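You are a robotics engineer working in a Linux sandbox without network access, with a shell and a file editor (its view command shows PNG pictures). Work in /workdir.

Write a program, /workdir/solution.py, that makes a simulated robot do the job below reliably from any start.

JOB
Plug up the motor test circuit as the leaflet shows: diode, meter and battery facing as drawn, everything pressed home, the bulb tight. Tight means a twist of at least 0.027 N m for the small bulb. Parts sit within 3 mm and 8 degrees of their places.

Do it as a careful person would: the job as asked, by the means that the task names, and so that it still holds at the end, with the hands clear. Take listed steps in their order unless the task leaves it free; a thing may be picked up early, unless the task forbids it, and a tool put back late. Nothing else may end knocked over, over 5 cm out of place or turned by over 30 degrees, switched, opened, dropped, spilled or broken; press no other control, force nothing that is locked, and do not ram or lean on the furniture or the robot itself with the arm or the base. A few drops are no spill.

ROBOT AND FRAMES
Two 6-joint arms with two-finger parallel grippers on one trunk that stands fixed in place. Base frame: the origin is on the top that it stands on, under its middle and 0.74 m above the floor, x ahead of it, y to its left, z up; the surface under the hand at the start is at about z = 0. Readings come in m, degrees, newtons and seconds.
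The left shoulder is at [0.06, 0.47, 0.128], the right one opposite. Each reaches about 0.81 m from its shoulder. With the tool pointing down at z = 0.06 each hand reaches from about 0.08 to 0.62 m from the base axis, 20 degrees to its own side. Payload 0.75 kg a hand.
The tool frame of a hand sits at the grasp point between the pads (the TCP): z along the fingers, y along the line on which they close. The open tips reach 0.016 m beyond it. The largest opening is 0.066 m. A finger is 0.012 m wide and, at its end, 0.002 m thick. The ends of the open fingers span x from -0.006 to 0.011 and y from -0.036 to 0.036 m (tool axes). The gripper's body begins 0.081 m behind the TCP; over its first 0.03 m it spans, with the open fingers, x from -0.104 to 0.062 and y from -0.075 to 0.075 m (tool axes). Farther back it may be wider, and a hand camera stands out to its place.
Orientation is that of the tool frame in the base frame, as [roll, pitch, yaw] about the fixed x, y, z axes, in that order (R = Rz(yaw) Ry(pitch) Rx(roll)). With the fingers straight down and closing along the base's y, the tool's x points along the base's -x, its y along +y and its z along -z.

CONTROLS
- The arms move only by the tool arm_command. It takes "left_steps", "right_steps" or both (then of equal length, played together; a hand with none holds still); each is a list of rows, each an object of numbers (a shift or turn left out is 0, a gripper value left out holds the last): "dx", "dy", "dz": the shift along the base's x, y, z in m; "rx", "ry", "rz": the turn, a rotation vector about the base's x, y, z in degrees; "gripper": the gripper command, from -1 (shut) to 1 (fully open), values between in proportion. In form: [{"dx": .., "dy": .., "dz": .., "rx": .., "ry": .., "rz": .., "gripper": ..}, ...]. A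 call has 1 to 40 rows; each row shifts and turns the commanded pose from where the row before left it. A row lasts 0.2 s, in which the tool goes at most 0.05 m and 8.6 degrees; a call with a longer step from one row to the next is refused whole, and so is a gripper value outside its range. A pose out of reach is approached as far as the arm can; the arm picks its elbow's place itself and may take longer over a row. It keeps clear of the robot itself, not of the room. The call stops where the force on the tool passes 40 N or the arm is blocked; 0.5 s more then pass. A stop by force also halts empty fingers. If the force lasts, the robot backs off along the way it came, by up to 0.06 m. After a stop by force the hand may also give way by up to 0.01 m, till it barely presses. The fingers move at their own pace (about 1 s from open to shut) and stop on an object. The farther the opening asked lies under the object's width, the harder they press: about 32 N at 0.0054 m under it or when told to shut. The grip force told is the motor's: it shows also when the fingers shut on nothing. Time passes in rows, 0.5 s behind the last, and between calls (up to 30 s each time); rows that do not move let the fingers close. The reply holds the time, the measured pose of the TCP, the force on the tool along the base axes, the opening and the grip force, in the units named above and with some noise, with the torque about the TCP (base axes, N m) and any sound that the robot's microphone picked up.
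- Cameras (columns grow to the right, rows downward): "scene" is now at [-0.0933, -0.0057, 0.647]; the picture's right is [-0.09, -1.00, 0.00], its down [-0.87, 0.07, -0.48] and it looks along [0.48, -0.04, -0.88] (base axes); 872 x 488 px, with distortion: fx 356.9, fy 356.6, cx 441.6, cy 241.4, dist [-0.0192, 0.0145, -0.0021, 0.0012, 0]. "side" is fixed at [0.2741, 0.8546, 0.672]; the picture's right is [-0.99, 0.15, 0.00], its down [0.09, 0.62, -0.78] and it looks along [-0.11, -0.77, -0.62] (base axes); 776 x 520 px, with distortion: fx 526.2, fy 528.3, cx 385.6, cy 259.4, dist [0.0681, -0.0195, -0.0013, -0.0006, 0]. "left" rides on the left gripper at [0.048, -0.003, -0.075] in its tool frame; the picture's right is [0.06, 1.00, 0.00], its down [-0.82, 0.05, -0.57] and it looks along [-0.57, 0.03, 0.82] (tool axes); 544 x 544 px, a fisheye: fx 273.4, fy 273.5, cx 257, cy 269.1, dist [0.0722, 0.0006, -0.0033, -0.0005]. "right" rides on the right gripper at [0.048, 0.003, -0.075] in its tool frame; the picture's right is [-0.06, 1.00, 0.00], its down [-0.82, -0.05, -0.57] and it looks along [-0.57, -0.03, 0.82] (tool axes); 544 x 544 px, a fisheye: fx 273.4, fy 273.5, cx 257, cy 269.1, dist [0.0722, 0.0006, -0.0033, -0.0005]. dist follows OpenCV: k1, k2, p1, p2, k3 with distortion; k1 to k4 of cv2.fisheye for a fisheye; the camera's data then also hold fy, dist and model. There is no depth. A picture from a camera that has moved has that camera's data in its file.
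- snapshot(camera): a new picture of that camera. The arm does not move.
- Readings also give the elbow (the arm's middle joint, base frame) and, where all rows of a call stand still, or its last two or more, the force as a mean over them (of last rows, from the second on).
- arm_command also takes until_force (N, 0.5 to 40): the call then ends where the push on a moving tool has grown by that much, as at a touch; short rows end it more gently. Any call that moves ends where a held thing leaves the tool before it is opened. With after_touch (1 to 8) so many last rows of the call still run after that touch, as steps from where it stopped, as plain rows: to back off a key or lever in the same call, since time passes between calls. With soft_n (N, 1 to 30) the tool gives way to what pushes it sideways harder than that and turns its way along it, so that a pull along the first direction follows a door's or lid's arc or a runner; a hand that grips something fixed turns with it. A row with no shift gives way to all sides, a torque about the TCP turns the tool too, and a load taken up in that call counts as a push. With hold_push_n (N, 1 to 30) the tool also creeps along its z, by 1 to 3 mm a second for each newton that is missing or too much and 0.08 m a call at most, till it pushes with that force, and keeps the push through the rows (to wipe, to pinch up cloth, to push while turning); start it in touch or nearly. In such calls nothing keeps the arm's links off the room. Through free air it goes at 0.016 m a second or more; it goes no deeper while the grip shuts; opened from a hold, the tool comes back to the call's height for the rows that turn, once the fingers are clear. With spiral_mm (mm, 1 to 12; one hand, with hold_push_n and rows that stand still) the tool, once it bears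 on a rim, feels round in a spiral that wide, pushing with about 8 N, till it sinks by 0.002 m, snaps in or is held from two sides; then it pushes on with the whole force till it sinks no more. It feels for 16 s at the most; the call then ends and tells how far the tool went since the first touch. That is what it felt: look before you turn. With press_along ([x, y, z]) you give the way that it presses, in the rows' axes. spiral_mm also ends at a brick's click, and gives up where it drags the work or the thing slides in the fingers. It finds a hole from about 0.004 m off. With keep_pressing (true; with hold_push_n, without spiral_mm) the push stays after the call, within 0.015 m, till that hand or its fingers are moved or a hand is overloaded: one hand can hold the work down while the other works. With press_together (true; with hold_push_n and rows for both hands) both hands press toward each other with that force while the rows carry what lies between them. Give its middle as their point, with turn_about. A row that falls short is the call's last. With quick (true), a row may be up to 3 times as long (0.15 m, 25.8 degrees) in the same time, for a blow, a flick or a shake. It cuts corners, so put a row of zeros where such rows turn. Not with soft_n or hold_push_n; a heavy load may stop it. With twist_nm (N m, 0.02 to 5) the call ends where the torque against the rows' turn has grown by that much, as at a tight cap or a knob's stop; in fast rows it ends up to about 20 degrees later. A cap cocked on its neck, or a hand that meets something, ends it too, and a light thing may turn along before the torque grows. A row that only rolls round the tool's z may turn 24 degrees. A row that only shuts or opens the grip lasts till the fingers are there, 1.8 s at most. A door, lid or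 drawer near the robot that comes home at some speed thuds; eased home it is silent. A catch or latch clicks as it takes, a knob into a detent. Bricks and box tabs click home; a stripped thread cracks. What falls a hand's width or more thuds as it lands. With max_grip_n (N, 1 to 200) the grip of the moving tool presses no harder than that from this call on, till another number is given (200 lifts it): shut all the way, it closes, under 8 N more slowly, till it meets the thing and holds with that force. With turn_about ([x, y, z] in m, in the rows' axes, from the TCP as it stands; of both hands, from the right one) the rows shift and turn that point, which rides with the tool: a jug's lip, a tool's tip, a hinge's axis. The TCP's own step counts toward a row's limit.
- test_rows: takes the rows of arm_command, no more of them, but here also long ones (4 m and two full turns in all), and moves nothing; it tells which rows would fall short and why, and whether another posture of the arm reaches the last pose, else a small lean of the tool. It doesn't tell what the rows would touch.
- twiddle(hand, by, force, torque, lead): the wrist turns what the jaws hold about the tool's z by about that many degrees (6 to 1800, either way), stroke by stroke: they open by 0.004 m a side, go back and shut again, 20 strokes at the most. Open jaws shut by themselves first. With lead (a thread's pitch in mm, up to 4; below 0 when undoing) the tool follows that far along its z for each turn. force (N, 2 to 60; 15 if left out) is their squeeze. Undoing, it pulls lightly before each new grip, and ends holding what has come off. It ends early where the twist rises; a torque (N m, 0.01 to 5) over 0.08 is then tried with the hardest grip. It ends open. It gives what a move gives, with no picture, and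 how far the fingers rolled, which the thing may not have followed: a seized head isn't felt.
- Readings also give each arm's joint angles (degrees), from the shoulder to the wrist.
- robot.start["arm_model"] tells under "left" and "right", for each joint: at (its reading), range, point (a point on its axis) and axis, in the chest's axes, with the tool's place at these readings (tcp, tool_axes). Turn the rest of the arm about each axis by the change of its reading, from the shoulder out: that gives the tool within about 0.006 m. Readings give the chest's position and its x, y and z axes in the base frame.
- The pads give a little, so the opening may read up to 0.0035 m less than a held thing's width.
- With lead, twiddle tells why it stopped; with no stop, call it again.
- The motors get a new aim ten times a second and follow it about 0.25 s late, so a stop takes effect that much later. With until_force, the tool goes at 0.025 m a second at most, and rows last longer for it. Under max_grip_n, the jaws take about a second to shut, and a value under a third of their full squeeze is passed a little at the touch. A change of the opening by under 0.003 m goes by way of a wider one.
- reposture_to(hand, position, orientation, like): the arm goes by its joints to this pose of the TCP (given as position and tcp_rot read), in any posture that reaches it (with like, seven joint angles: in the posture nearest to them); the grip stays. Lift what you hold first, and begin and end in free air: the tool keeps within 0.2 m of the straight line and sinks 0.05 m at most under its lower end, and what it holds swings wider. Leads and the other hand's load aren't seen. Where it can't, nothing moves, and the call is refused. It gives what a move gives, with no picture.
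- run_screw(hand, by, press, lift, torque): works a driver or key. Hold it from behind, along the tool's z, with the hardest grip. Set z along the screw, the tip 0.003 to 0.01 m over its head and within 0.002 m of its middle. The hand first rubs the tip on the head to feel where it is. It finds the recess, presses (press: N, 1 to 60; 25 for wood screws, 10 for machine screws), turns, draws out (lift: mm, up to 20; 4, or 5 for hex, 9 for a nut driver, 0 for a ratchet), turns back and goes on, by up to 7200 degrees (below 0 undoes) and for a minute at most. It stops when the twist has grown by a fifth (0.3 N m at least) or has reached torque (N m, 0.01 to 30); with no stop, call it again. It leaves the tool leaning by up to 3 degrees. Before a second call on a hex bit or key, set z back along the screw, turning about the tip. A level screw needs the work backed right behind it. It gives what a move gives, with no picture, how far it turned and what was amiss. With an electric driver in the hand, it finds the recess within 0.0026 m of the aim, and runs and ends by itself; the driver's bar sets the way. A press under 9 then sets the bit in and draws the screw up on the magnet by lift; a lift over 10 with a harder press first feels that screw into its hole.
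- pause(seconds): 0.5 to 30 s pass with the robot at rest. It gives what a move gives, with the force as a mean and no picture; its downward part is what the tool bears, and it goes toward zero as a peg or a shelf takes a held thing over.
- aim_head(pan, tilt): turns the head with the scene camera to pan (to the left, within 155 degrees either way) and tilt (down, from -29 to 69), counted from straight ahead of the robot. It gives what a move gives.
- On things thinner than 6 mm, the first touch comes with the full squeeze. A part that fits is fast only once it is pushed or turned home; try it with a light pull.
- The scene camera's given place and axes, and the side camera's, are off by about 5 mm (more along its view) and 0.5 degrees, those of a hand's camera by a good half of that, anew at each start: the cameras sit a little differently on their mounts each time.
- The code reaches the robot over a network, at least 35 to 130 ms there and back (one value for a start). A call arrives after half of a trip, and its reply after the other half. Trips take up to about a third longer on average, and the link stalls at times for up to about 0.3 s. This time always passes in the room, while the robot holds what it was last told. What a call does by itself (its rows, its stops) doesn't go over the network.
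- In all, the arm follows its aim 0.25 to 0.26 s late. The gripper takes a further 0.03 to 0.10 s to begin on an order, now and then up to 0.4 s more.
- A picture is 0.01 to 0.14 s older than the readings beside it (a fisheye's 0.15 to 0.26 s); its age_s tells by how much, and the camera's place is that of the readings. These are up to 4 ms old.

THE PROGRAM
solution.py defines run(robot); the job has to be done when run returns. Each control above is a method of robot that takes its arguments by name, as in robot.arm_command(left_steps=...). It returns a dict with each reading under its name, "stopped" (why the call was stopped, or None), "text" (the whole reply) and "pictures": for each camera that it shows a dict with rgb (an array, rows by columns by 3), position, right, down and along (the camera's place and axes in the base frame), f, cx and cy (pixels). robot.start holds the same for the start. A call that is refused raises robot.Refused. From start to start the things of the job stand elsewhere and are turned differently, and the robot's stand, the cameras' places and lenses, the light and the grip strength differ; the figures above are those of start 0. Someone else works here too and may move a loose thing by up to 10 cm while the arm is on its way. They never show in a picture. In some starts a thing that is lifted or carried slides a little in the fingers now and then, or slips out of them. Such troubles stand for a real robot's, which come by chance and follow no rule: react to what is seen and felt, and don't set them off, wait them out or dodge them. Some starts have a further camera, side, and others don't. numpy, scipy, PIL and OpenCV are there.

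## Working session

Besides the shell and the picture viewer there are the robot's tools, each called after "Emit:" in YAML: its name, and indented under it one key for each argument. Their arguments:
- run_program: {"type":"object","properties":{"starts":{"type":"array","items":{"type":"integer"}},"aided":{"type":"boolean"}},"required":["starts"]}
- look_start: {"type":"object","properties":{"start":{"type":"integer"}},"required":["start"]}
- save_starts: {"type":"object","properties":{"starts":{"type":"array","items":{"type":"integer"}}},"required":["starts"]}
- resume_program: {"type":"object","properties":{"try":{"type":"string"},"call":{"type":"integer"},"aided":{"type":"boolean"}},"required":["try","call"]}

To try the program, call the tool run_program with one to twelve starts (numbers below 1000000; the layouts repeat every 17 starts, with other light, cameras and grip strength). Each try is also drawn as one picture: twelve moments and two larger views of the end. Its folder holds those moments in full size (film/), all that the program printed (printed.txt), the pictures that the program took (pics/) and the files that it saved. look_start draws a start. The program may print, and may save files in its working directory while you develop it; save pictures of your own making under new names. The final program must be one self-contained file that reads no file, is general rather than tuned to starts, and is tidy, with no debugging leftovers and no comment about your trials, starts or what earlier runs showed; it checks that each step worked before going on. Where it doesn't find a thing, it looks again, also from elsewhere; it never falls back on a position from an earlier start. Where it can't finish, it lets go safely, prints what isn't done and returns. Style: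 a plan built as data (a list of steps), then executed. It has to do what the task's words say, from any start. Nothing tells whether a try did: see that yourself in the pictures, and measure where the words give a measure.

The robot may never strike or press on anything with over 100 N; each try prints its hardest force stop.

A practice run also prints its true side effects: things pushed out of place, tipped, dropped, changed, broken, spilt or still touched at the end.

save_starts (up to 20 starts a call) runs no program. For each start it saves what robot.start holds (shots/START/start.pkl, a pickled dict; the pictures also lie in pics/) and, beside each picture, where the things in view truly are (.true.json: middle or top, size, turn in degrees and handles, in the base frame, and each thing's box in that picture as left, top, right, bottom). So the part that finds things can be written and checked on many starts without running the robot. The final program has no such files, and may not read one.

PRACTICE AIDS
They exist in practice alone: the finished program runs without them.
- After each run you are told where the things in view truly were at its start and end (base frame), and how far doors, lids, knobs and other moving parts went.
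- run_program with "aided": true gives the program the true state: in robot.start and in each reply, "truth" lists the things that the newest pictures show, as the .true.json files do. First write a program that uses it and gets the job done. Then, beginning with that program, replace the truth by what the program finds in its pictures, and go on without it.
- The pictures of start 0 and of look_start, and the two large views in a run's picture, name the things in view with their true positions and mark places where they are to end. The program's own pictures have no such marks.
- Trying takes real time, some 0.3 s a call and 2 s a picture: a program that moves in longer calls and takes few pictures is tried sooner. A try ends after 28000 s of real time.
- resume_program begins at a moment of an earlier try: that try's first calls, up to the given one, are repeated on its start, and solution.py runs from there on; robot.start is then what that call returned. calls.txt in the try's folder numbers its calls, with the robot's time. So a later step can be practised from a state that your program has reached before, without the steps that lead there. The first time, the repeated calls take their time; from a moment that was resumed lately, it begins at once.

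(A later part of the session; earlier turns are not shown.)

```bash
cd /workdir/dev; cat src/50_arm.py src/58_survey.py src/60_space.py
```

```text
# ---------------------------------------------------------------- the arms

UPPER_ARM, FOREARM, WRIST, BEND = 0.30585, 0.3, 0.1999, 11.227 * DEG
ELBOW_RADIUS, WRIST_RADIUS = 62 * MM, 35 * MM
LOWEST = np.array([-170, -95, 28, -168, 15, -168]) * DEG
HIGHEST = np.array([170, 67, 160, 168, 120, 168]) * DEG
# How far the command must lead each joint to overcome its friction; then, for each metre of
# lever that the arm's weight has on the joint, how much that lead grows and how far the joint sags.
PLAY = np.array([0.13, 0.55, 0.4, 0.12, 0.17, 0.18]) * DEG
BINDING = np.array([0, 0.9, 0, 0, 0, 0]) * DEG
SAG = np.array([0, 2.2, 1.4, 6.0, 1.15, 0]) * DEG
# How far the robot eases the command off after a push.
GIVE = 7 * MM
FULL_ROLL = 162 * DEG


def given_camera(picture):
    return pose(axes_from(picture["along"], np.array(picture["down"])), picture["position"])


class Arm:
    """The geometry of an arm with its calibration, and its state as last read."""

    def __init__(self, hand, start):
        self.hand, self.side = hand, 1 if hand == "right" else -1
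        self.shoulder = np.array([0.06, -0.47 * self.side, 0.128])
        self.base, self.offsets = np.eye(4), np.zeros(6)
        self.mount = inverse(self.given_tool(start)) @ given_camera(start["pictures"][hand])
        self.eye, self.white = self.mount, np.full(3, 200.0)
        self.q = self.aim = self.solve(self.given_tool(start))
        self.load, self.grasp, self.mishaps = None, None, []
        self.read(start)

    def given_tool(self, reply):
        rotation = Rotation.from_euler("xyz", reply[self.hand + "_tcp_rot"], degrees=True)
        return pose(rotation.as_matrix(), reply[self.hand + "_position"])

    def read(self, reply):
        self.q = self.solve(self.given_tool(reply))
        self.aim = self.q + np.clip(self.aim - self.q, -self.play(self.q), self.play(self.q))
        self.opening = reply[self.hand + "_opening"]

    def links(self, q):
        """The poses of upper arm, forearm and tool in the robot's base frame."""
        q = np.moveaxis(q, -1, 0)
        upper = shift(self.shoulder) @ about(Z, self.side * q[0]) @ about(Y, q[1] + BEND)
        fore = upper @ shift(UPPER_ARM * Z) @ about(Y, q[2] - BEND)
        wrist = fore @ shift(FOREARM * Z) @ about(Z, self.side * q[3]) @ about(Y, q[4]) @ about(Z, self.side * q[5])
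        return upper, fore, wrist @ shift(WRIST * Z)

    def solve(self, tools):
        """The joint angles for these tool poses in the robot's base frame."""
        x, y, z = np.moveaxis(tools[..., :3, 3] - WRIST * tools[..., :3, 2] - self.shoulder, -1, 0)
        heading = np.arctan2(y, x)
        bend = np.arccos(np.clip((x * x + y * y + z * z - UPPER_ARM ** 2 - FOREARM ** 2) / (2 * UPPER_ARM * FOREARM), -1, 1))
        lean = np.arctan2(np.hypot(x, y), z) - np.arctan2(FOREARM * np.sin(bend), UPPER_ARM + FOREARM * np.cos(bend))
        w = about(Y, -lean - bend) @ about(Z, -heading) @ tools
        return np.stack([self.side * heading, lean - BEND, bend + BEND, self.side * np.arctan2(w[..., 1, 2], w[..., 0, 2]),
                         np.arccos(np.clip(w[..., 2, 2], -1, 1)), self.side * np.arctan2(w[..., 2, 1], -w[..., 2, 0])], -1)

    def tool_at(self, q):
        return self.base @ self.links(q + self.offsets)[2]

    def joints_for(self, tools):
        return self.solve(inverse(self.base) @ tools) - self.offsets

    @property
    def tool(self):
        return self.tool_at(self.q)

    def elbow(self, q):
        """The middle of the elbow's bulge, which lies behind the joint."""
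        heading, lean = np.moveaxis((q + self.offsets)[..., :2] * [self.side, 1], -1, 0)
        way = np.stack([np.sin(lean) * np.cos(heading), np.sin(lean) * np.sin(heading), np.cos(lean)], -1)
        return apply(self.base, self.shoulder + UPPER_ARM * np.cos(BEND) * way)

    def strain(self, tools):
        """A cost that grows as these poses near the joints' limits, the shoulder, the wall or an earlier mishap."""
        q = self.joints_for(tools)
        palm = apply(tools, PALM.corners[:24]) - apply(self.base, self.shoulder)
        shoulder = np.linalg.norm(np.maximum(palm, [-1, -1, 0.037]) - 0.037 * Z, axis=-1).min(-1) - 0.106
        wall = np.minimum(self.elbow(q)[..., 1] - ELBOW_RADIUS, (tools @ shift(-WRIST * Z))[..., 1, 3] - WRIST_RADIUS) - WALL
        room = np.minimum(q - LOWEST, HIGHEST - q) / (np.array([20, 10, 20, 20, 15, 15]) * DEG)
        room = np.concatenate([room, np.stack([shoulder, shoulder, wall - 14 * MM], -1) / 0.035], -1)
        mishaps = sum((distance(tools, tool) < 25 * MM) & (angle(tools, tool) < 25 * DEG) for tool in self.mishaps)
        return np.where(room.min(-1) > 0, np.sum(np.maximum(1 - room, 0) ** 2, -1) + 2 * mishaps, np.inf)

    def cloud(self, q):
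        """Points on the elbow, the forearm, the hand and its load at each of these joint angles."""
        _, fore, tool = (self.base @ link for link in self.links(q + self.offsets))
        points = [hand_cloud(self.opening)[::4]] + ([apply(self.load.place, self.load.kind.body.corners[::3])] if self.load else [])
        elbow = self.elbow(q)[..., None, :] + ELBOW_RADIUS * np.r_[np.eye(3), -np.eye(3)]
        return np.concatenate([elbow, apply(fore, LIMB.cloud[::2]), apply(tool, np.vstack(points))], -2)

    def solid(self, q, loaded=True):
        upper, fore, tool = (self.base @ link for link in self.links(q + self.offsets))
        load = [self.load.kind.body.at(tool @ self.load.place)] if self.load and loaded else []
        return joined([LIMB.at(upper), LIMB.at(fore), hand_solid(self.opening).at(tool), *load])

    def levers(self, q):
        _, fore, tool = self.links(q + 1e-5 * np.eye(7, 6))
        heights = tool[:, 2, 3] - 0.12 * tool[:, 2, 2] + 0.8 * fore[:, 2, 3]
        return (heights[6] - heights[:6]) / 1e-5

    def play(self, q):
        return PLAY + BINDING * np.abs(self.levers(q))

    def command(self, aim):
        """The commanded pose under which the joints sag to the aim."""
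        return self.links(aim - SAG * self.levers(aim))[2]

    def slacken(self, rise=0.0):
        """Notes that the robot has made the measured pose the commanded one, and then given way upward."""
        self.aim = self.solve(shift(rise * Z) @ self.links(self.q)[2]) + SAG * self.levers(self.q)

    def rows_to(self, aim):
        a, b = self.command(self.aim), self.command(aim)
        count = int(max(distance(a, b) / 0.049, angle(a, b) / (8.5 * DEG))) + 1
        step = np.r_[b[:3, 3] - a[:3, 3], turn_vector(b @ inverse(a)) / DEG] / count
        self.aim = aim
        return [dict(zip(("dx", "dy", "dz", "rx", "ry", "rz"), step.tolist())) for _ in range(count)]

    def rows_along(self, path):
        """Rows that take the joints along a path; each joint is led by its play."""
        rows = []
        for last, q in zip([self.q, *path], path):
            rows += self.rows_to(q + np.where(np.abs(q - last) > 0.02 * DEG, np.sign(q - last) * self.play(q), self.aim - last))
        return rows


def eased(count):
    """Shares of a way for so many rows, with a gentle start and end."""
    steps = np.r_[0.5, np.ones(count), 0.5, 0.2]
    return np.cumsum(steps) / steps.sum()


class Rig:
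    """The robot's controls, in terms of the bench frame; it counts the parts heard to snap home and not to pop out."""

    def __init__(self, robot):
        self.robot = robot
        self.arms = [Arm(hand, robot.start) for hand in HANDS]
        self.snaps = 0

    def other(self, arm):
        return self.arms[arm is self.arms[0]]

    def call(self, control, **arguments):
        try:
            reply = getattr(self.robot, control)(**arguments)
        except self.robot.Refused as refusal:
            raise Setback(f"{control} was refused: {refusal}") from refusal
        for arm in self.arms:
            arm.read(reply)
        self.snaps += reply.get("heard", "").count("snap") - reply.get("heard", "").count("pop")
        return reply

    def play(self, arm, rows, **options):
        for first in range(0, len(rows), 40):
            reply = self.call("arm_command", **{arm.hand + "_steps": rows[first:first + 40]}, **options)
            if reply["stopped"] or "out of reach" in reply["text"]:
                arm.slacken()
                raise Setback(f"the {arm.hand} arm was stopped: {reply['stopped'] or 'out of reach'}")
        return reply

    def run_along(self, arm, path):
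        rows = arm.rows_along(path)
        lead = arm.aim - path[-1]
        self.play(arm, rows)
        arm.aim = arm.q + lead

    def follow(self, arm, corners):
        """Moves the joints in straight lines through these joint angles, slowing down at each."""
        shares = np.linspace(0, 1, 9)[1:]
        fine = np.vstack([arm.q] + [a + shares[:, None] * (b - a) for a, b in zip([arm.q, *corners], corners)])
        tools = arm.tool_at(fine)
        rows = np.array([max(distance(a, b) / 0.045, angle(a, b) / (8 * DEG)) for a, b in zip(tools, tools[1:])])
        rows = np.r_[0, np.cumsum(rows + 0.3 * np.isin(np.arange(len(rows)) % 8, (0, 7)))]
        self.run_along(arm, np.array([np.interp(eased(int(rows[-1])) * rows[-1], rows, joint) for joint in fine.T]).T)

    def glide(self, arm, goal, pace=15 * MM):
        """Moves the tool in a straight line, by about the pace in each row."""
        start = arm.tool
        rows = max(distance(start, goal) / pace, angle(start, goal) / (6 * DEG))
        tools = np.array([between(start, goal, share) for share in (eased(int(rows)) if rows > 0.7 else [1])])
        path = arm.joints_for(tools)
        if np.abs(np.diff([arm.q, *path], axis=0)).max() > 40 * DEG or path[:, 2].min() < BEND + DEG:
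            raise Setback(f"the {arm.hand} arm cannot go there in a straight line")
        self.run_along(arm, path)

    def approach(self, arm, goal, way, distances=(12 * MM, 4 * MM, 0), within=1.1 * MM):
        """Comes up to a pose along a direction, in stages of which each mends the error of the last."""
        stages = [(short, 0) for short in distances[:-1]] + [(distances[-1], within * k) for k in (1, 1, 1.2, 1.5, 2, 2.5)]
        for short, tolerance in stages:
            aim = shift(-short * way) @ goal
            self.glide(arm, aim, 10 * MM)
            if distance(arm.tool, aim) < tolerance:
                return
            if (aim - arm.tool)[:3, 3] @ way > 8.5 * MM or distance(arm.tool, aim) > 16 * MM:
                break
        raise Setback(f"the {arm.hand} hand is held up")

    def bear_down(self, arm, push, rows=({"dx": 0},) * 12, **options):
        """Plays the rows while the tool is lowered until it pushes with this force."""
        reply = self.call("arm_command", **{arm.hand + "_steps": list(rows)}, hold_push_n=push,
                          press_along=[0, 0, -1], **options)
        arm.slacken(GIVE if reply["stopped"] else 0)
        return reply

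    def feel_in(self, arm, push, depth, width):
        """Lowers a held part, feels for its hole unless it sinks by the depth, pushes it in and eases off."""
        top = arm.tool[2, 3]
        self.bear_down(arm, 2, [{"dx": 0}] * 8)
        if top - arm.tool[2, 3] > depth:
            reply = self.bear_down(arm, push)
        else:
            reply = self.bear_down(arm, push, [{"dx": 0}], spiral_mm=width)
        if not reply["stopped"]:
            self.call("arm_command", **{arm.hand + "_steps": [{"dz": -4 * MM}]}, until_force=0.5)
            arm.slacken(GIVE)

    def wipe(self, arm, move):
        """Lowers the tool to a light touch and keeps that up over a level move."""
        row = dict(zip(("dx", "dy"), (move @ arm.base[:3, :2] / 8).tolist()))
        self.bear_down(arm, 2, [{"dx": 0}] * 10 + [row] * 8 + [{"dx": 0}])

    def wind(self, arm, sense, twist):
        """Rolls the wrist to its end, clockwise for sense 1; tells how far it got and whether the twist stopped it."""
        start = arm.side * arm.q[5]
        count = int((FULL_ROLL - sense * start) / (10 * DEG))
        row = dict(zip(("rx", "ry", "rz"), (10 * sense * arm.command(arm.aim)[:3, 2]).tolist()))
        reply = self.bear_down(arm, 1.5, [row] * count + [{"dx": 0}], twist_nm=twist)
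        return arm.side * arm.q[5] - start, "torque" in (reply["stopped"] or "")

    def spread(self, arm, opening):
        rows = [{"gripper": float(np.clip(2 * opening / WIDEST - 1, -1, 1))}]
        if all(self.call("arm_command", **{arm.hand + "_steps": rows})["stopped"] for _ in range(3)):
            raise Setback(f"the {arm.hand} fingers are held up")

    def shut(self, arm, force):
        """Takes the strain off the joints, so that the hand will not creep, and shuts the fingers."""
        self.play(arm, arm.rows_to(arm.q) + [{"gripper": -1}], max_grip_n=force)

    def look(self, arm, slack=0.7 * MM):
        """A view from the camera of this hand."""
        picture = self.robot.snapshot(camera=arm.hand)["pictures"][arm.hand]
        other = self.other(arm)
        blockers = [finger_solid(arm.opening).at(arm.tool), other.solid(other.q, loaded=False)]
        return View(picture, arm.tool @ arm.eye, arm.white, blockers, slack)


# ---------------------------------------------------------------- finding parts

class Survey:
    """Pictures of the table laid flat on it and blended, to pick out the spots that have a part's colour."""
    PITCH = 2 * MM

    def __init__(self, views):
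        self.views = views
        self.points = level_grid(-0.02 * X, 0.3, 0.58, self.PITCH)
        shape = self.points.shape[:2]
        floors = np.max([top * (FIXTURE.gaps(self.points[::2, ::2] + (top - MM) * Z) < 0) for top in (12 * MM, BOARD_TOP)], 0)
        self.points[..., 2] = cv2.blur(cv2.resize(floors, shape[::-1]), (5, 5)) + 14 * MM
        total, weights = np.zeros(self.points.shape), np.zeros(shape)
        for view in views:
            sight = view.eye - self.points
            sharpness = view.focus[0] * sight[..., 2] ** 2 / np.linalg.norm(sight, axis=-1) ** 3
            weight = view.grid_shows(self.points, 4) * sharpness ** 3
            total += weight[..., None] * view.colours(self.points)
            weights += weight
        self.seen = weights > 0
        self.tone = tones(total / (weights[..., None] + 1))
        self.usual = commonness(self.tone, self.seen)

    def spots(self, kind):
        """Points that look like the part from afar, each with a score, the likeliest first."""
        odds = colour_odds(self.tone, self.usual, kind.colour)
        odds = cv2.GaussianBlur(np.float32(np.maximum(odds + 1, 0) * self.seen), (0, 0), 1)
        filled = cv2.morphologyEx(odds, cv2.MORPH_CLOSE, np.ones((5, 5)))
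        span = round((2 * kind.body.radius + 25 * MM) / self.PITCH)
        large = np.maximum(*[cv2.morphologyEx(filled, cv2.MORPH_OPEN, np.ones(bar)) for bar in ((1, span), (span, 1))])
        scores = cv2.GaussianBlur(np.maximum(odds - large, 0), (0, 0), 0.3 * kind.girth / self.PITCH)
        peaks = (scores >= cv2.dilate(scores, np.ones((11, 11)))) & (scores > 0.05)
        order = np.argsort(-scores[peaks])
        return self.points[peaks][order], scores[peaks][order]

    def likeness(self, kind, point):
        """How well the two best views of a point agree with the part lying there."""
        views = [view for view in self.views if view.shows(level_grid(point, 0.015, 0.015, 0.015)[::2, ::2].reshape(-1, 3)).all()]
        views.sort(key=lambda view: np.linalg.norm(view.eye - point) / view.focus[0] / unit(view.eye - point)[2] ** 0.5)
        return Search(kind, views[:2], point, FIXTURE).resting_poses(np.arange(-12, 13, 3) * MM)[2].max() if views else 0.0

    def leads(self, kind, taken):
        """The points outside the taken solid at which the part may lie, and a score for each."""
        points, scores = self.spots(kind)
        free = np.minimum(taken.gaps(points), taken.gaps(points * [1, 1, 0] + 4 * MM * Z)) > 4 * MM
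        free &= scores > 0.15 * scores[free].max(initial=0)
        return [(point, self.likeness(kind, point) + 25 * score) for point, score in zip(points[free][:20], scores[free])]


# ---------------------------------------------------------------- getting about

# No loose part reaches above this level; the hands travel over it.
CLUTTER = Body(box(3000, 3000, -100, 66))
DOWN = about(Y, np.pi)


@dataclass(eq=False)
class Part:
    """A part and its pose: on the bench or, while it is held, in the tool's frame.

    With it go the views that it was measured in, the log odds that it does not face the other way,
    its pose in the hand when it was last known to move there, and whether it has snapped home.
    """
    kind: Kind
    place: np.ndarray
    views: list = field(default_factory=list)
    sureness: float = 0.0
    anchor: np.ndarray = None
    home: bool = False

    @property
    def core(self):
        return apply(self.place, self.kind.core)

    @property
    def solid(self):
        return self.kind.body.at(self.place)


def parking(arm):
    return arm.base @ shift([0.27, -0.5 * arm.side, 0.28]) @ DOWN


class Space:
    """What stands on the bench, and ways for the arms that keep clear of it."""

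    def __init__(self, rig, stand):
        self.rig = rig
        self.furniture = joined([BACKDROP, STANDS.at(stand)])
        self.loose, self.seated, self.errand = [], [], None
        self.dice = np.random.default_rng(0)

    def obstacles(self, without=()):
        return joined([FIXTURE, self.furniture, *[p.solid for p in self.loose + self.seated if p not in without]])

    def taken(self):
        """The room that is known to be taken up by something other than the bench."""
        return joined([self.furniture, *[part.solid for part in self.loose + self.seated]])

    def ground(self):
        return joined([FIXTURE, *[part.solid for part in self.seated]])

    def lying(self, kind):
        return [part for part in self.loose if part.kind is kind]

    def skyline(self):
        return joined([CLUTTER, self.furniture, *[part.solid for part in self.seated]])

    def raised(self, arm, q):
        """These joint angles, or those that lift the hand straight up out of the clutter."""
        lift = CLUTTER.corners[:, 2].max() + 22 * MM - arm.cloud(q)[:, 2].min()
        return arm.joints_for(shift(lift * Z) @ arm.tool_at(q)) if lift > 5 * MM else q

    def way(self, arm, goal):
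        """Joint angles through which the arm gets to the goal, or None."""
        other = self.rig.other(arm)
        hazards = ((self.skyline(), 15 * MM), (other.solid(other.q), 45 * MM))
        last = arm.joints_for(goal)
        start, end = self.raised(arm, arm.q), self.raised(arm, last)

        def pinch(corners):
            """By how much a way lacks the berth due to the hazards; less is due near its ends."""
            cloud = arm.cloud(np.vstack([np.linspace(a, b, 14) for a, b in zip(corners, corners[1:])]))
            gone = np.r_[0, np.cumsum(np.linalg.norm(np.diff(cloud, axis=0), axis=-1).max(1))]
            lack = 0
            for solid, berth in hazards:
                gaps = np.array([solid.near(points.mean(0), 0.55).gaps(points).min() for points in cloud])
                ends = np.minimum(gaps[0] + 0.1 * gone, gaps[-1] + 0.1 * (gone[-1] - gone))
                lack = max(lack, np.max(np.minimum(berth, ends - 2 * MM) - gaps) * 15 * MM / berth)
            return lack

        detours = self.dice.normal(size=(60, 6)) * np.linspace(0.05, 0.6, 60)[:, None] * [1, 0.6, 0.6, 1, 0.6, 1]
        middles = [[]] + [[arm.joints_for(shift(lift * Z) @ arm.tool_at(q)) for q in (start, end)] for lift in (0.04, 0.09)]
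        least, best = 7 * MM, None
        for middle in middles + [[q] for q in np.clip((start + end) / 2 + detours, LOWEST, HIGHEST)]:
            if least > 0 and all(np.all((q >= LOWEST) & (q <= HIGHEST)) for q in middle):
                lack = pinch([start, *middle, end])
                if lack < least:
                    least, best = lack, [arm.q, start, *middle, end, last]
        return best and [b for a, b in zip(best, best[1:]) if b is not a]

    def travel(self, arm, goal):
        other, self.errand = self.rig.other(arm), (arm, goal)
        if not other.load and min(arm.side * (other.tool - tool)[1, 3] for tool in (arm.tool, goal)) < 0.3:
            self.park(other)
        corners = self.way(arm, goal)
        if not corners:
            raise Setback(f"no free way for the {arm.hand} arm")
        self.rig.follow(arm, corners)

    def park(self, arm):
        corners = self.way(arm, parking(arm)) if distance(arm.tool, parking(arm)) > 0.05 else None
        if corners:
            self.rig.follow(arm, corners)

    def viewpoints(self, arm, point):
        """Two tool poses, soon reached, from which the hand's camera sees the point from different sides."""
        leans = [np.eye(4), *about(X, [-0.3, 0.3]), *about(Y, [-0.5, -0.3, 0.25, 0.45])]
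        tools = shift(point) @ products(about(Z, np.arange(12) * 30 * DEG), DOWN, leans, shift([-0.005, 0, -0.075]))
        lowest = apply(tools, finger_cloud(WIDEST)[::8])[..., 2].min(1)
        tools = shift(np.maximum(0.086 - lowest, 0)[:, None] * Z) @ tools
        obstacles = joined([self.furniture, *[part.solid for part in self.seated]])
        q = arm.joints_for(tools)
        eyes = (tools @ arm.eye)[:, :3, 3]
        hidden = [joined([FIXTURE, obstacles]).hits(eye, point[None], 4 * MM).min() < 0.85 for eye in eyes]
        costs = arm.strain(tools) + 2.0 * np.array(hidden) + 1.5 * (1 - unit(eyes - point)[:, 2])
        costs[obstacles.gaps(apply(tools, hand_cloud(WIDEST)[::4])).min(1) < 18 * MM] = np.inf
        apart = np.arccos(np.clip(unit(eyes - point) @ unit(eyes - point).T, -1, 1))
        total = (costs + 0.15 * np.abs(q - arm.q).max(1))[:, None] + costs + 0.3 * np.abs(q[:, None] - q).max(2) \
            + 6 * np.maximum(36 * DEG - apart, 0)
        i, j = np.unravel_index(total.argmin(), total.shape)
        return total[i, j], [tools[i], tools[j]]

    def awkwardness(self, arm, tools):
        return arm.strain(tools) + tightness(self.furniture.gaps(apply(tools, PALM.cloud[::9])).min(1), 10 * MM, 30 * MM)

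    def free_spot(self, arm, attitude):
        """A pose with this lean of the tool, over a level and empty spot that is easy to get at, and the spot's height."""
        grid, obstacles = level_grid(-0.05 * X, 0.2, 0.5, 5 * MM), self.obstacles()
        free = [np.array([obstacles.gaps(row + z * MM * Z) > 0 for row in grid]) for z in (6, 16, 26)]
        on_mat = np.array([FIXTURE.gaps(row + 6 * MM * Z) < 0 for row in grid])
        room = np.max([cv2.distanceTransform(np.uint8(floor & free[1] & free[2]), cv2.DIST_L2, 5) * 5 * MM
                       for floor in (free[0], on_mat)], 0)
        grid[..., 2] = 12 * MM * on_mat
        room, spots = np.minimum(room[4:-4:3, 4:-4:3], 55 * MM).ravel(), grid[4:-4:3, 4:-4:3].reshape(-1, 3)
        yaws, options = about(Z, np.arange(8) * 45 * DEG), []
        for i in np.flatnonzero(room >= room.max() - 20 * MM):
            grips = products(shift(spots[i] + 0.02 * Z), yaws, DOWN, about(Y, [-0.5, 0, 0.5]))
            tools = products(shift(spots[i] + 0.1 * Z), yaws, pose(attitude[:3, :3]))
            costs = arm.strain(tools) + self.awkwardness(arm, shift(-0.08 * Z) @ tools)
            cost = costs.min() + np.minimum(self.awkwardness(arm, grips), 4).mean() - room[i] / (10 * MM)
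            options.append((cost, tools[costs.argmin()], spots[i, 2]))
        return min(options, key=lambda option: option[0])[1:]

    def way_out(self, arm, part, tool):
        """The level shift by which a part, drawn along by the tool in this pose, gains most room."""
        moves = about(Z, np.arange(16) * 22.5 * DEG)[:, :3, 0] * 35 * MM
        points, walls = apply(part.place, part.kind.body.cloud[::3]), self.obstacles([part]).beside(part.core)
        gaps = [np.minimum(walls.gaps(points + share * moves[:, None]).min(1), 25 * MM) for share in (0.3, 0.6, 1)]
        return moves[np.argmin(np.minimum(self.awkwardness(arm, shift(moves) @ tool), 9) - np.mean(gaps, 0) / (4 * MM))]
```

```bash
cd /workdir/dev; cat src/70_grasp.py src/30_parts.py
```

```text
# ---------------------------------------------------------------- grasps and routes

PAD = lattice(np.arange(-8, 18.1, 1.0), [0], np.arange(-10, 15.6, 1.5)) * MM
PAD_DEPTH = -np.max((PAD + 0.2 * MM * Y) @ FINGERS[1].normals[:6].T - FINGERS[1].levels[:6], 1, initial=-1,
                    where=np.abs(FINGERS[1].normals[:6, 1]) < 0.5)
PAD, PAD_DEPTH = PAD[PAD_DEPTH > 0], PAD_DEPTH[PAD_DEPTH > 0]
PASS_COST = 2.0
PASS_GAPE = 5 * MM
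LEAST_SPLAY = 55 * DEG


@dataclass(eq=False)
class Grasp:
    """The tool's pose in the part's frame, the width held, the middle of the contact and a cost."""
    tool: np.ndarray
    width: float
    contact: np.ndarray
    cost: float = 0.0


@dataclass(eq=False)
class Hold:
    """An arm's grasp on a part in a given pose, and how far each finger opens from the part there."""
    arm: Arm
    grasp: Grasp
    place: np.ndarray
    gape: float = PASS_GAPE
    cost: float = 0.0

    @property
    def tool(self):
        return self.place @ self.grasp.tool

    @property
    def worth(self):
        return self.cost + self.grasp.cost

    @property
    def opening(self):
        return min(self.grasp.width + 2 * self.gape, WIDEST)


def piece_grasps(kind, piece, closing):
    """The grasps that close on one piece of a part along one direction."""
    solid = Body(piece)
    width = np.ptp(solid.corners @ closing)
    sideways = np.sum(np.abs(solid.normals @ closing) > 0.99) and np.ptp(solid.corners[:, 0]) > 20 * MM
    offsets = lattice([-5, 0, 5] if sideways else [-4, 0, 4], [0], [-7.5, -5, -2.5, 0, 3]) * MM - (TIP - 6 * MM * Z)
    facing = pose(axes_from(-Z if abs(closing[2]) < 0.5 else Y, closing), solid.middle)
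    tools = products(facing, about(Y, np.arange(24) * 15 * DEG), about(Z, [0, np.pi]), shift(offsets))
    touching = np.maximum(*[solid.gaps(apply(tools, PAD + side * (width / 2 - 0.2 * MM) * Y)) for side in (-1, 1)]) < 0
    others = [Body(other).cloud[::3] for other in kind.body.pieces if other is not piece and np.ptp(other.rings[..., 2]) > MM]
    gaps = np.ones(len(tools))
    for opening in (width, width + 2 * PASS_GAPE) if others else ():
        gaps = np.minimum(gaps, finger_solid(opening).gaps(apply(inverse(tools), np.vstack(others))).min(1))
    grasps = []
    for tool, touches, gap in zip(tools, touching, gaps):
        if touches.any() and PAD_DEPTH[touches].max() > 3 * MM and gap > 1.4 * MM:
            middle = PAD[touches].mean(0)
            spread = np.linalg.norm(PAD[touches] - middle, axis=1).mean()
            cost = 2 * max(1 - PAD_DEPTH[touches].max() / (7 * MM), 0) + max(1 - spread / (5.5 * MM), 0) \
                + np.linalg.norm(apply(tool, middle) - kind.core) / (30 * MM) + 0.5 * max(1 - gap / (4 * MM), 0)
            grasps.append(Grasp(tool, width, apply(tool, middle), cost + 0.5 * abs(closing[2])))
    return grasps


def propeller_grasps():
    """Grasps from above, with one finger on the tip of a blade and the other in the notch between the other two."""
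    tip, notch = 34.4 * MM, 15 * MM
    grasps = []
    for bearing, depth, lean in itertools.product((0, 120, 240), (-1.5, 1.4), (0, -15, 15, -30, 30)):
        middle = about(Z, bearing * DEG) @ shift([(tip - notch) / 2, 0, depth * MM])
        tools = products(middle, about(Z, [np.pi / 2, -np.pi / 2]), DOWN, about(Y, lean * DEG), shift(-TIP))
        grasps += [Grasp(tool, tip + notch, middle[:3, 3] + (3.75 - depth) * MM * Z, (depth > 0) + abs(lean) / 30) for tool in tools]
    return grasps


def presses_of(kind):
    """The poses of the tool, given as grasps, in which both fingertips bear on the part's shoulders."""
    span, height = np.multiply(SHOULDERS[kind], MM)
    tools = products(shift(height * Z), about(Z, [np.pi / 2, -np.pi / 2]), DOWN, about(Y, np.arange(-2, 3) * 12 * DEG), shift(-TIP))
    return [Grasp(tool, span, height * Z) for tool in tools]


def touches_of(part):
    """The poses of the tool, given as grasps, in which the shut fingertips rest on a part as it lies."""
    top = part.core + (1 - part.solid.hits(part.core + Z, part.core[None]).min()) * Z
    leans = [*about(Y, np.arange(-2, 3) * 15 * DEG), *about(X, np.array([-42, -30, 30, 42]) * DEG)]
    tools = products(shift(top), about(Z, np.arange(12) * 30 * DEG), DOWN, leans, shift(-TIP))
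    return [Grasp(inverse(part.place) @ tool, 0, part.kind.core) for tool in tools]


@cache
def grasps_of(kind):
    if kind is PROPELLER:
        return propeller_grasps()
    closings = [X, Y, Z] if kind.symmetry else list(about(Z, np.arange(6) * 30 * DEG)[:, :3, 0])
    stout = [piece for piece in kind.body.pieces if np.ptp(piece.rings, axis=(0, 1)).min() > 8 * MM]
    return [grasp for piece in stout for closing in closings for grasp in piece_grasps(kind, piece, closing)]


def tightness(gaps, least, ample):
    """A cost that is nil for ample gaps, grows as they narrow and is infinite under the least."""
    return np.where(gaps < least, np.inf, 2.5 * np.clip((ample - gaps) / (ample - least), 0, 1) ** 2)


def bench_holds(arms, grasps, places, obstacles, most_lean=50 * DEG):
    """The holds, cheapest first, with which a part can be taken from or left at one of the places."""
    obstacles = obstacles.near(places[0][:3, 3], 0.25)
    close = obstacles.near(places[0][:3, 3], 0.1)
    gapes = np.array([0, 2.5, 4, 6.5]) * MM
    holds, known = [], {}

    def room(tool, width):
        """How tight it is for the hand in this pose, and how far its fingers can gape."""
        cost = tightness(obstacles.gaps(apply(tool, PALM.cloud[::3])).min(), 5 * MM, 20 * MM)
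        if np.isinf(cost) or close.gaps(apply(tool, FINGERS[1].corners + width / 2 * Y)).min() < 0:
            return np.inf, 0
        gaps = np.minimum.accumulate([close.gaps(apply(tool, finger_cloud(width + 2 * gape))).min() for gape in gapes])
        costs = tightness(gaps[1:], 1.2 * MM, 5 * MM) + [1.0, 0.3, 0]
        return cost + costs.min(), gapes[1 + costs.argmin()]

    for place in places:
        tools = place @ np.array([grasp.tool for grasp in grasps])
        upright = np.flatnonzero(-tools[:, 2, 2] > np.cos(most_lean))
        tools = tools[upright]
        strains = [np.max([arm.strain(t) for t in (tools, shift(0.04 * Z) @ tools, tools @ shift(-0.045 * Z))], 0) for arm in arms]
        for i in np.flatnonzero(np.isfinite(strains).any(0)):
            grasp, tool = grasps[upright[i]], tools[i]
            key = tuple(np.round(np.r_[tool[:3].ravel(), grasp.width], 4))
            cost, gape = known[key] = known.get(key) or room(tool, grasp.width)
            cost += 1.2 * (np.arccos(min(-tool[2, 2], 1)) / (45 * DEG)) ** 2
            holds += [Hold(arm, grasp, place, gape, cost + strain[i]) for arm, strain in zip(arms, strains)]
    return sorted((hold for hold in holds if np.isfinite(hold.cost)), key=lambda hold: hold.worth)


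def passing_costs(grasp, others):
    """How tight it is for a hand with this grasp and a hand with each of the others on the same part."""
    relative = inverse(grasp.tool) @ np.array([other.tool for other in others])
    widths = np.array([other.width for other in others])
    gaps = np.where(relative[:, 2, 2] < np.cos(LEAST_SPLAY), 1.0, -1.0)
    for width in set(widths):
        for extra, points in ((0, 9), (2 * PASS_GAPE, 2), (0, 2)):
            these = (widths == width) & (gaps > 2 * MM)
            for own, other, matrices in ((grasp.width, width, relative[these]), (width, grasp.width, inverse(relative[these]))):
                cloud = np.vstack([finger_cloud(other + extra)[::points], PALM.cloud[::3 * points]])
                found = hand_solid(own + extra).gaps(apply(matrices, cloud))
                found[:, -len(PALM.cloud[::3 * points]):] -= 4 * MM
                gaps[these] = np.minimum(gaps[these], found.min(1, initial=1))
    return tightness(gaps, 2 * MM, 7 * MM)


MEETINGS = products(shift(lattice([-0.06, -0.01], [0], [0.19, 0.25])), about(Z, np.arange(-2, 3) * 18 * DEG),
                    about(X, np.arange(-2, 3) * 18 * DEG), about(Y, np.arange(24) * 15 * DEG))


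def meeting(giver, held, taker, taken, skyline):
    """The cost and the part's pose of the best place for passing it from one grasp to the other."""
    left, right = (held, taken) if giver.hand == "left" else (taken, held)
    across = right.tool[:3, 2] - left.tool[:3, 2]
    frame = pose(axes_from(across, left.tool[:3, 2] + 0.01 * left.tool[:3, 0]), held.contact) @ about(X, np.pi / 2)
    places = MEETINGS @ inverse(frame)
    costs = np.zeros(len(places))
    for arm, grasp in ((giver, held), (taker, taken)):
        tools = places @ grasp.tool
        costs += np.maximum(arm.strain(tools), arm.strain(tools @ shift(-0.07 * Z)))
        costs += 0.25 * (1 + tools[:, 2, 2]) + 0.04 * np.abs(arm.joints_for(tools)[:, 3:]).sum(1)
    for i in np.argsort(costs)[:40]:
        tools = [places[i] @ grasp.tool @ shift(-back * Z) for grasp in (held, taken) for back in (0, 0.07)]
        if np.isfinite(costs[i]) and skyline.gaps(apply(np.array(tools), hand_cloud(WIDEST)[::4])).min() > 15 * MM:
            return costs[i], places[i]
    return np.inf, None


def varied(holds, count):
    """The cheapest of the holds, with those that are much like a cheaper one set back."""
    ups = np.array([hold.grasp.tool[2, :3] for hold in holds[:1500]])
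    widths = np.array([hold.grasp.width for hold in holds[:1500]])
    alike_ones = np.tril((ups @ ups.T > np.cos(10 * DEG)) & (np.abs(widths[:, None] - widths) < MM), -1).sum(1)
    return [holds[i] for i in np.argsort([hold.worth for hold in holds[:1500]] + 0.5 * np.sqrt(alike_ones))[:count]]


def single_passes(firsts, lasts):
    """Chains with one pass, each given as its cost, its start, the grasps taken over and its end."""
    lasts = list({hold.grasp: hold for hold in lasts[::-1]}.values())[::-1]
    for a in varied(firsts, 24):
        facing = [b for b in lasts if a.grasp.tool[:3, 2] @ b.grasp.tool[:3, 2] < np.cos(LEAST_SPLAY)][:150]
        if facing:
            costs = passing_costs(a.grasp, [b.grasp for b in facing]) + [b.worth for b in facing]
            yield from ((a.worth + PASS_COST + costs[i], a, [facing[i].grasp], facing[i]) for i in np.argsort(costs)[:2])


def double_passes(kind, firsts, lasts):
    """Chains in which the other hand holds the part while the first takes a new grasp."""
    middles = sorted(grasps_of(kind), key=lambda grasp: grasp.cost)[:700]
    firsts, lasts = varied(firsts, 6), varied(lasts, 6)
    tight = {hold: passing_costs(hold.grasp, middles) for hold in firsts + lasts}
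    for a, b in itertools.product(firsts, lasts):
        costs = tight[a] + tight[b] + [grasp.cost for grasp in middles]
        yield a.worth + b.worth + 2 * PASS_COST + costs.min(), a, [middles[costs.argmin()], b.grasp], b


def cheapest_route(kind, arms, starts, ends, skyline):
    """Holds that take a part from one of the starts to one of the ends, passing it twice at the most.

    The first is the start and the last the end; those between are where the other hand takes over.
    """
    finishes = {(hold.arm, hold.grasp): hold for hold in ends[::-1]}
    routes = [(a.worth + finishes[a.arm, a.grasp].cost, [a, finishes[a.arm, a.grasp]])
              for a in starts if (a.arm, a.grasp) in finishes] + [(np.inf, None)]
    for passes in (1, 2):
        chains, best = [], min(cost for cost, _ in routes)
        for arm in arms:
            firsts = [a for a in starts if a.arm is arm]
            lasts = [b for b in ends if (b.arm is arm) == (passes == 2)]
            if firsts and lasts and firsts[0].worth + lasts[0].worth + passes * (PASS_COST + 0.5) < best:
                chains += single_passes(firsts, lasts) if passes == 1 else double_passes(kind, firsts, lasts)
        for cost, start, grasps, end in sorted((c for c in chains if c[0] < best), key=lambda chain: chain[0])[:14]:
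            route = [start]
            for grasp in grasps:
                giver = route[-1].arm
                taker = arms[giver is arms[0]]
                more, place = meeting(giver, route[-1].grasp, taker, grasp, skyline)
                route.append(Hold(taker, grasp, place))
                cost += more
            if np.isfinite(cost):
                routes.append((cost, route + [end]))
    return min(routes, key=lambda route: route[0])


# ---------------------------------------------------------------- the parts

@dataclass(eq=False)
class Kind:
    """A sort of part.  Its origin is in the middle of the face on which it sits, z up.

    The squeeze is the grip that it bears, and the give how far the fingers may shut past its measure.
    """
    name: str
    body: Body
    core: np.ndarray
    symmetry: int = 2
    squeeze: float = 200
    give: float = 4.5 * MM

    @property
    def colour(self):
        return self.body.pieces[0].colour

    @property
    def chief_colours(self):
        return {"meter": ("teal", "white"), "battery": ("orange", "label")}.get(self.name, (self.colour,))

    @property
    def reach(self):
        return np.linalg.norm(self.body.corners - self.core, axis=1).max()

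    @property
    def girth(self):
        """The mean size of the first and chief piece."""
        return max(np.ptp(self.body.pieces[0].rings, axis=(0, 1)).mean(), self.body.radius * 0.7)

    @cached_property
    def attitudes(self):
        """Rotations that cover all ways in which the part can lie."""
        spins = np.arange(0, 360 / self.symmetry, 18) if self.symmetry else [0]
        return np.array([axes_from(d, Z) @ turn(spin * DEG * Z) for d in sphere(130) for spin in spins])

    @cached_property
    def resting(self):
        """The rotations in which the part can lie on a level surface."""
        ups = [X, Z, -Z]
        if self.symmetry:
            hull = ConvexHull(self.body.corners)
            a, b, c = hull.points[hull.simplices].transpose(1, 0, 2)
            areas = np.linalg.norm(np.cross(b - a, c - a), axis=1) / 2
            ups += [-X, Y, -Y]
            for i in np.argsort(-areas):
                up = -hull.equations[i, :3]
                if areas[i] > 150 * MM ** 2 and abs(up[0]) < 0.1 and np.max(np.array(ups) @ up) < np.cos(4 * DEG):
                    ups.append(up)
        return np.array([turn(yaw * DEG * Z) @ axes_from(up, np.roll(up, 1) + 0.1).T
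                         for up in ups for yaw in range(0, 360, 10 if self.symmetry or up[0] else 360)])


def plug(name, length, width, height, colour, *more, symmetry=2, core=None):
    pins = [lathe([(0.7, -13.8), (1.75, -11), (1.75, 0)], "steel", x=x, sides=10) for x in (-9.5, 9.5)]
    body = Body(box(length, width, 0, height, colour, bevel=0.8), *pins, *more)
    return Kind(name, body, (core or height / 2) * MM * Z, symmetry)


def blade(bearing):
    around = np.arange(14) * 2 * np.pi / 14
    outline = np.c_[18.9 + 15.5 * np.cos(around), 12.1 * np.sin(around) * (1 + 0.1 * np.cos(around))]
    return moved(prism(outline, -0.4, 0.4, "lime"), about(Z, bearing * DEG) @ shift(3.75 * MM * Z) @ about(X, 20 * DEG))


LINK = plug("link", 32, 14, 22, "black", mark(rectangle(26, 1.4), 22))
DIODE = plug("diode", 36, 20, 22, "blue", mark(rectangle(9, 1.8, x=-10.5), 22),
             mark([(-6, -6.5), (5, 0), (-6, 6.5)], 22), mark(rectangle(2.6, 13, x=6.3), 22),
             mark(rectangle(7.4, 1.8, x=11.3), 22), symmetry=1)
RESISTOR = plug("resistor", 36, 20, 22, "purple", mark(rectangle(16, 8), 22),
                mark(rectangle(7, 1.8, x=-11.5), 22), mark(rectangle(7, 1.8, x=11.5), 22))
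FUSE = plug("fuse", 36, 20, 22, "green", mark(rectangle(30, 1.8), 22),
            *[mark(rectangle(16, 1.4, y=y), 22) for y in (-3.6, 3.6)],
            *[mark(rectangle(1.4, 5.8, x=x), 22) for x in (-7.3, 7.3)])
METER = plug("meter", 46, 34, 24, "teal", mark(rectangle(40.5, 21, y=3.7), 24), symmetry=1)
HOLDER = plug("bulb holder", 36, 20, 14, "white", lathe([(7, 14), (7, 26)], "brass"))
CONTROL = plug("speed control", 36, 30, 20, "yellow", lathe([(3, 20), (3, 29), (1.8, 32)], "steel", sides=12))
MOTOR = plug("motor", 38, 34, 14, "red", lathe([(14, 14), (14, 52)], "steel", sides=24),
             lathe([(5, 52), (5, 54)], "steel", sides=12), lathe([(1, 54), (1, 66)], "steel", sides=8))
BATTERY = plug("battery", 56, 30, 12, "orange", box(45, 26, 12, 29, "label", x=-1.5, bevel=1.0),
               mark(rectangle(12.6, 24.6, x=-17.1), 29, "black"), mark(rectangle(2.4, 24.6, x=19.2), 29, "black"),
               lathe([(5.6, 29), (5.6, 29.1)], "cream", x=11.5, y=-4.2),
               *[box(3.4, 7, 17, 24, "steel", x=22.7, y=y) for y in (-6.3, 6.3)], symmetry=1, core=13)
BULB = Kind("bulb", Body(lathe([(7.5, 0), (7.7, 9), (6.6, 14.5), (3.2, 19)], "cream", sides=20),
                         lathe([(3, -9), (4.2, -7.5), (4.2, 0)], "steel", sides=12)), 9 * MM * Z, 0, 18)
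KNOB = Kind("knob", Body(lathe([(10.9, 0), (10.9, 13), (9.9, 15)], "black", sides=24),
                         lathe([(7.7, 15), (7.7, 15.1)], "steel", sides=24)), 7.5 * MM * Z, 0)
PROPELLER = Kind("propeller", Body(lathe([(6, 0), (6, 6), (5, 8.5), (3.5, 10.5)], "lime"), *map(blade, (0, 120, 240))),
                 5 * MM * Z, 3, give=12 * MM)
# From the easiest to tell apart to the hardest.
KINDS = [METER, CONTROL, RESISTOR, BATTERY, MOTOR, PROPELLER, FUSE, DIODE, HOLDER, BULB, LINK, KNOB]
# Where both fingertips can press on a part: how far apart, and how high up.
SHOULDERS = {LINK: (14, 22), DIODE: (16, 22), RESISTOR: (16, 22), FUSE: (16, 22), METER: (22, 24), HOLDER: (24, 14),
             CONTROL: (24, 20), MOTOR: (17, 52), BATTERY: (22, 29), KNOB: (8, 15), PROPELLER: (0, 10.5)}

# ---------------------------------------------------------------- the bench

BOARD_TOP = 36 * MM
SOCKETS = lattice([56, 0, -56], [108, 36, -36, -108], [36]).reshape(3, 4, 3) * MM
BLOCKS = lattice([90, 20, -50], [-320, -230, 230, 320], [28]) * MM
FIXTURE = Body(box(290, 740, -20, 12, x=-13), box(180, 300, 0, 36), box(192, 84, 0, 26), box(60, 314, 0, 26),
               *[box(22, 40, 0, z, x=x, y=y) for x, y, z in BLOCKS / MM],
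               lathe([(11, 0), (11, 26)], x=-120, y=230, sides=8), box(3000, 3000, -100, 0))
WALL = -660 * MM
# The leaflet on its stand, a keep-out bank for whatever lies on either side of it, and the wall on the right.
BACKDROP = Body(stack((rectangle(215, 430, x=272), 0), (rectangle(55, 430, x=345), 275)),
                stack((rectangle(270, 1300, x=365), 0), (rectangle(240, 1300, x=380), 110)),
                box(3000, 400, 0, 2000, y=WALL / MM - 200))
# The camera's pole and the feet of the arms, in the robot's base frame.
STANDS = Body(lathe([(55, 0), (55, 25)], sides=8), lathe([(25, 0), (25, 700)], sides=8),
              *[lathe([(r, 0), (r, top)], x=60, y=y, sides=8) for y in (-470, 470) for r, top in ((110, 8), (72, 165))])
```

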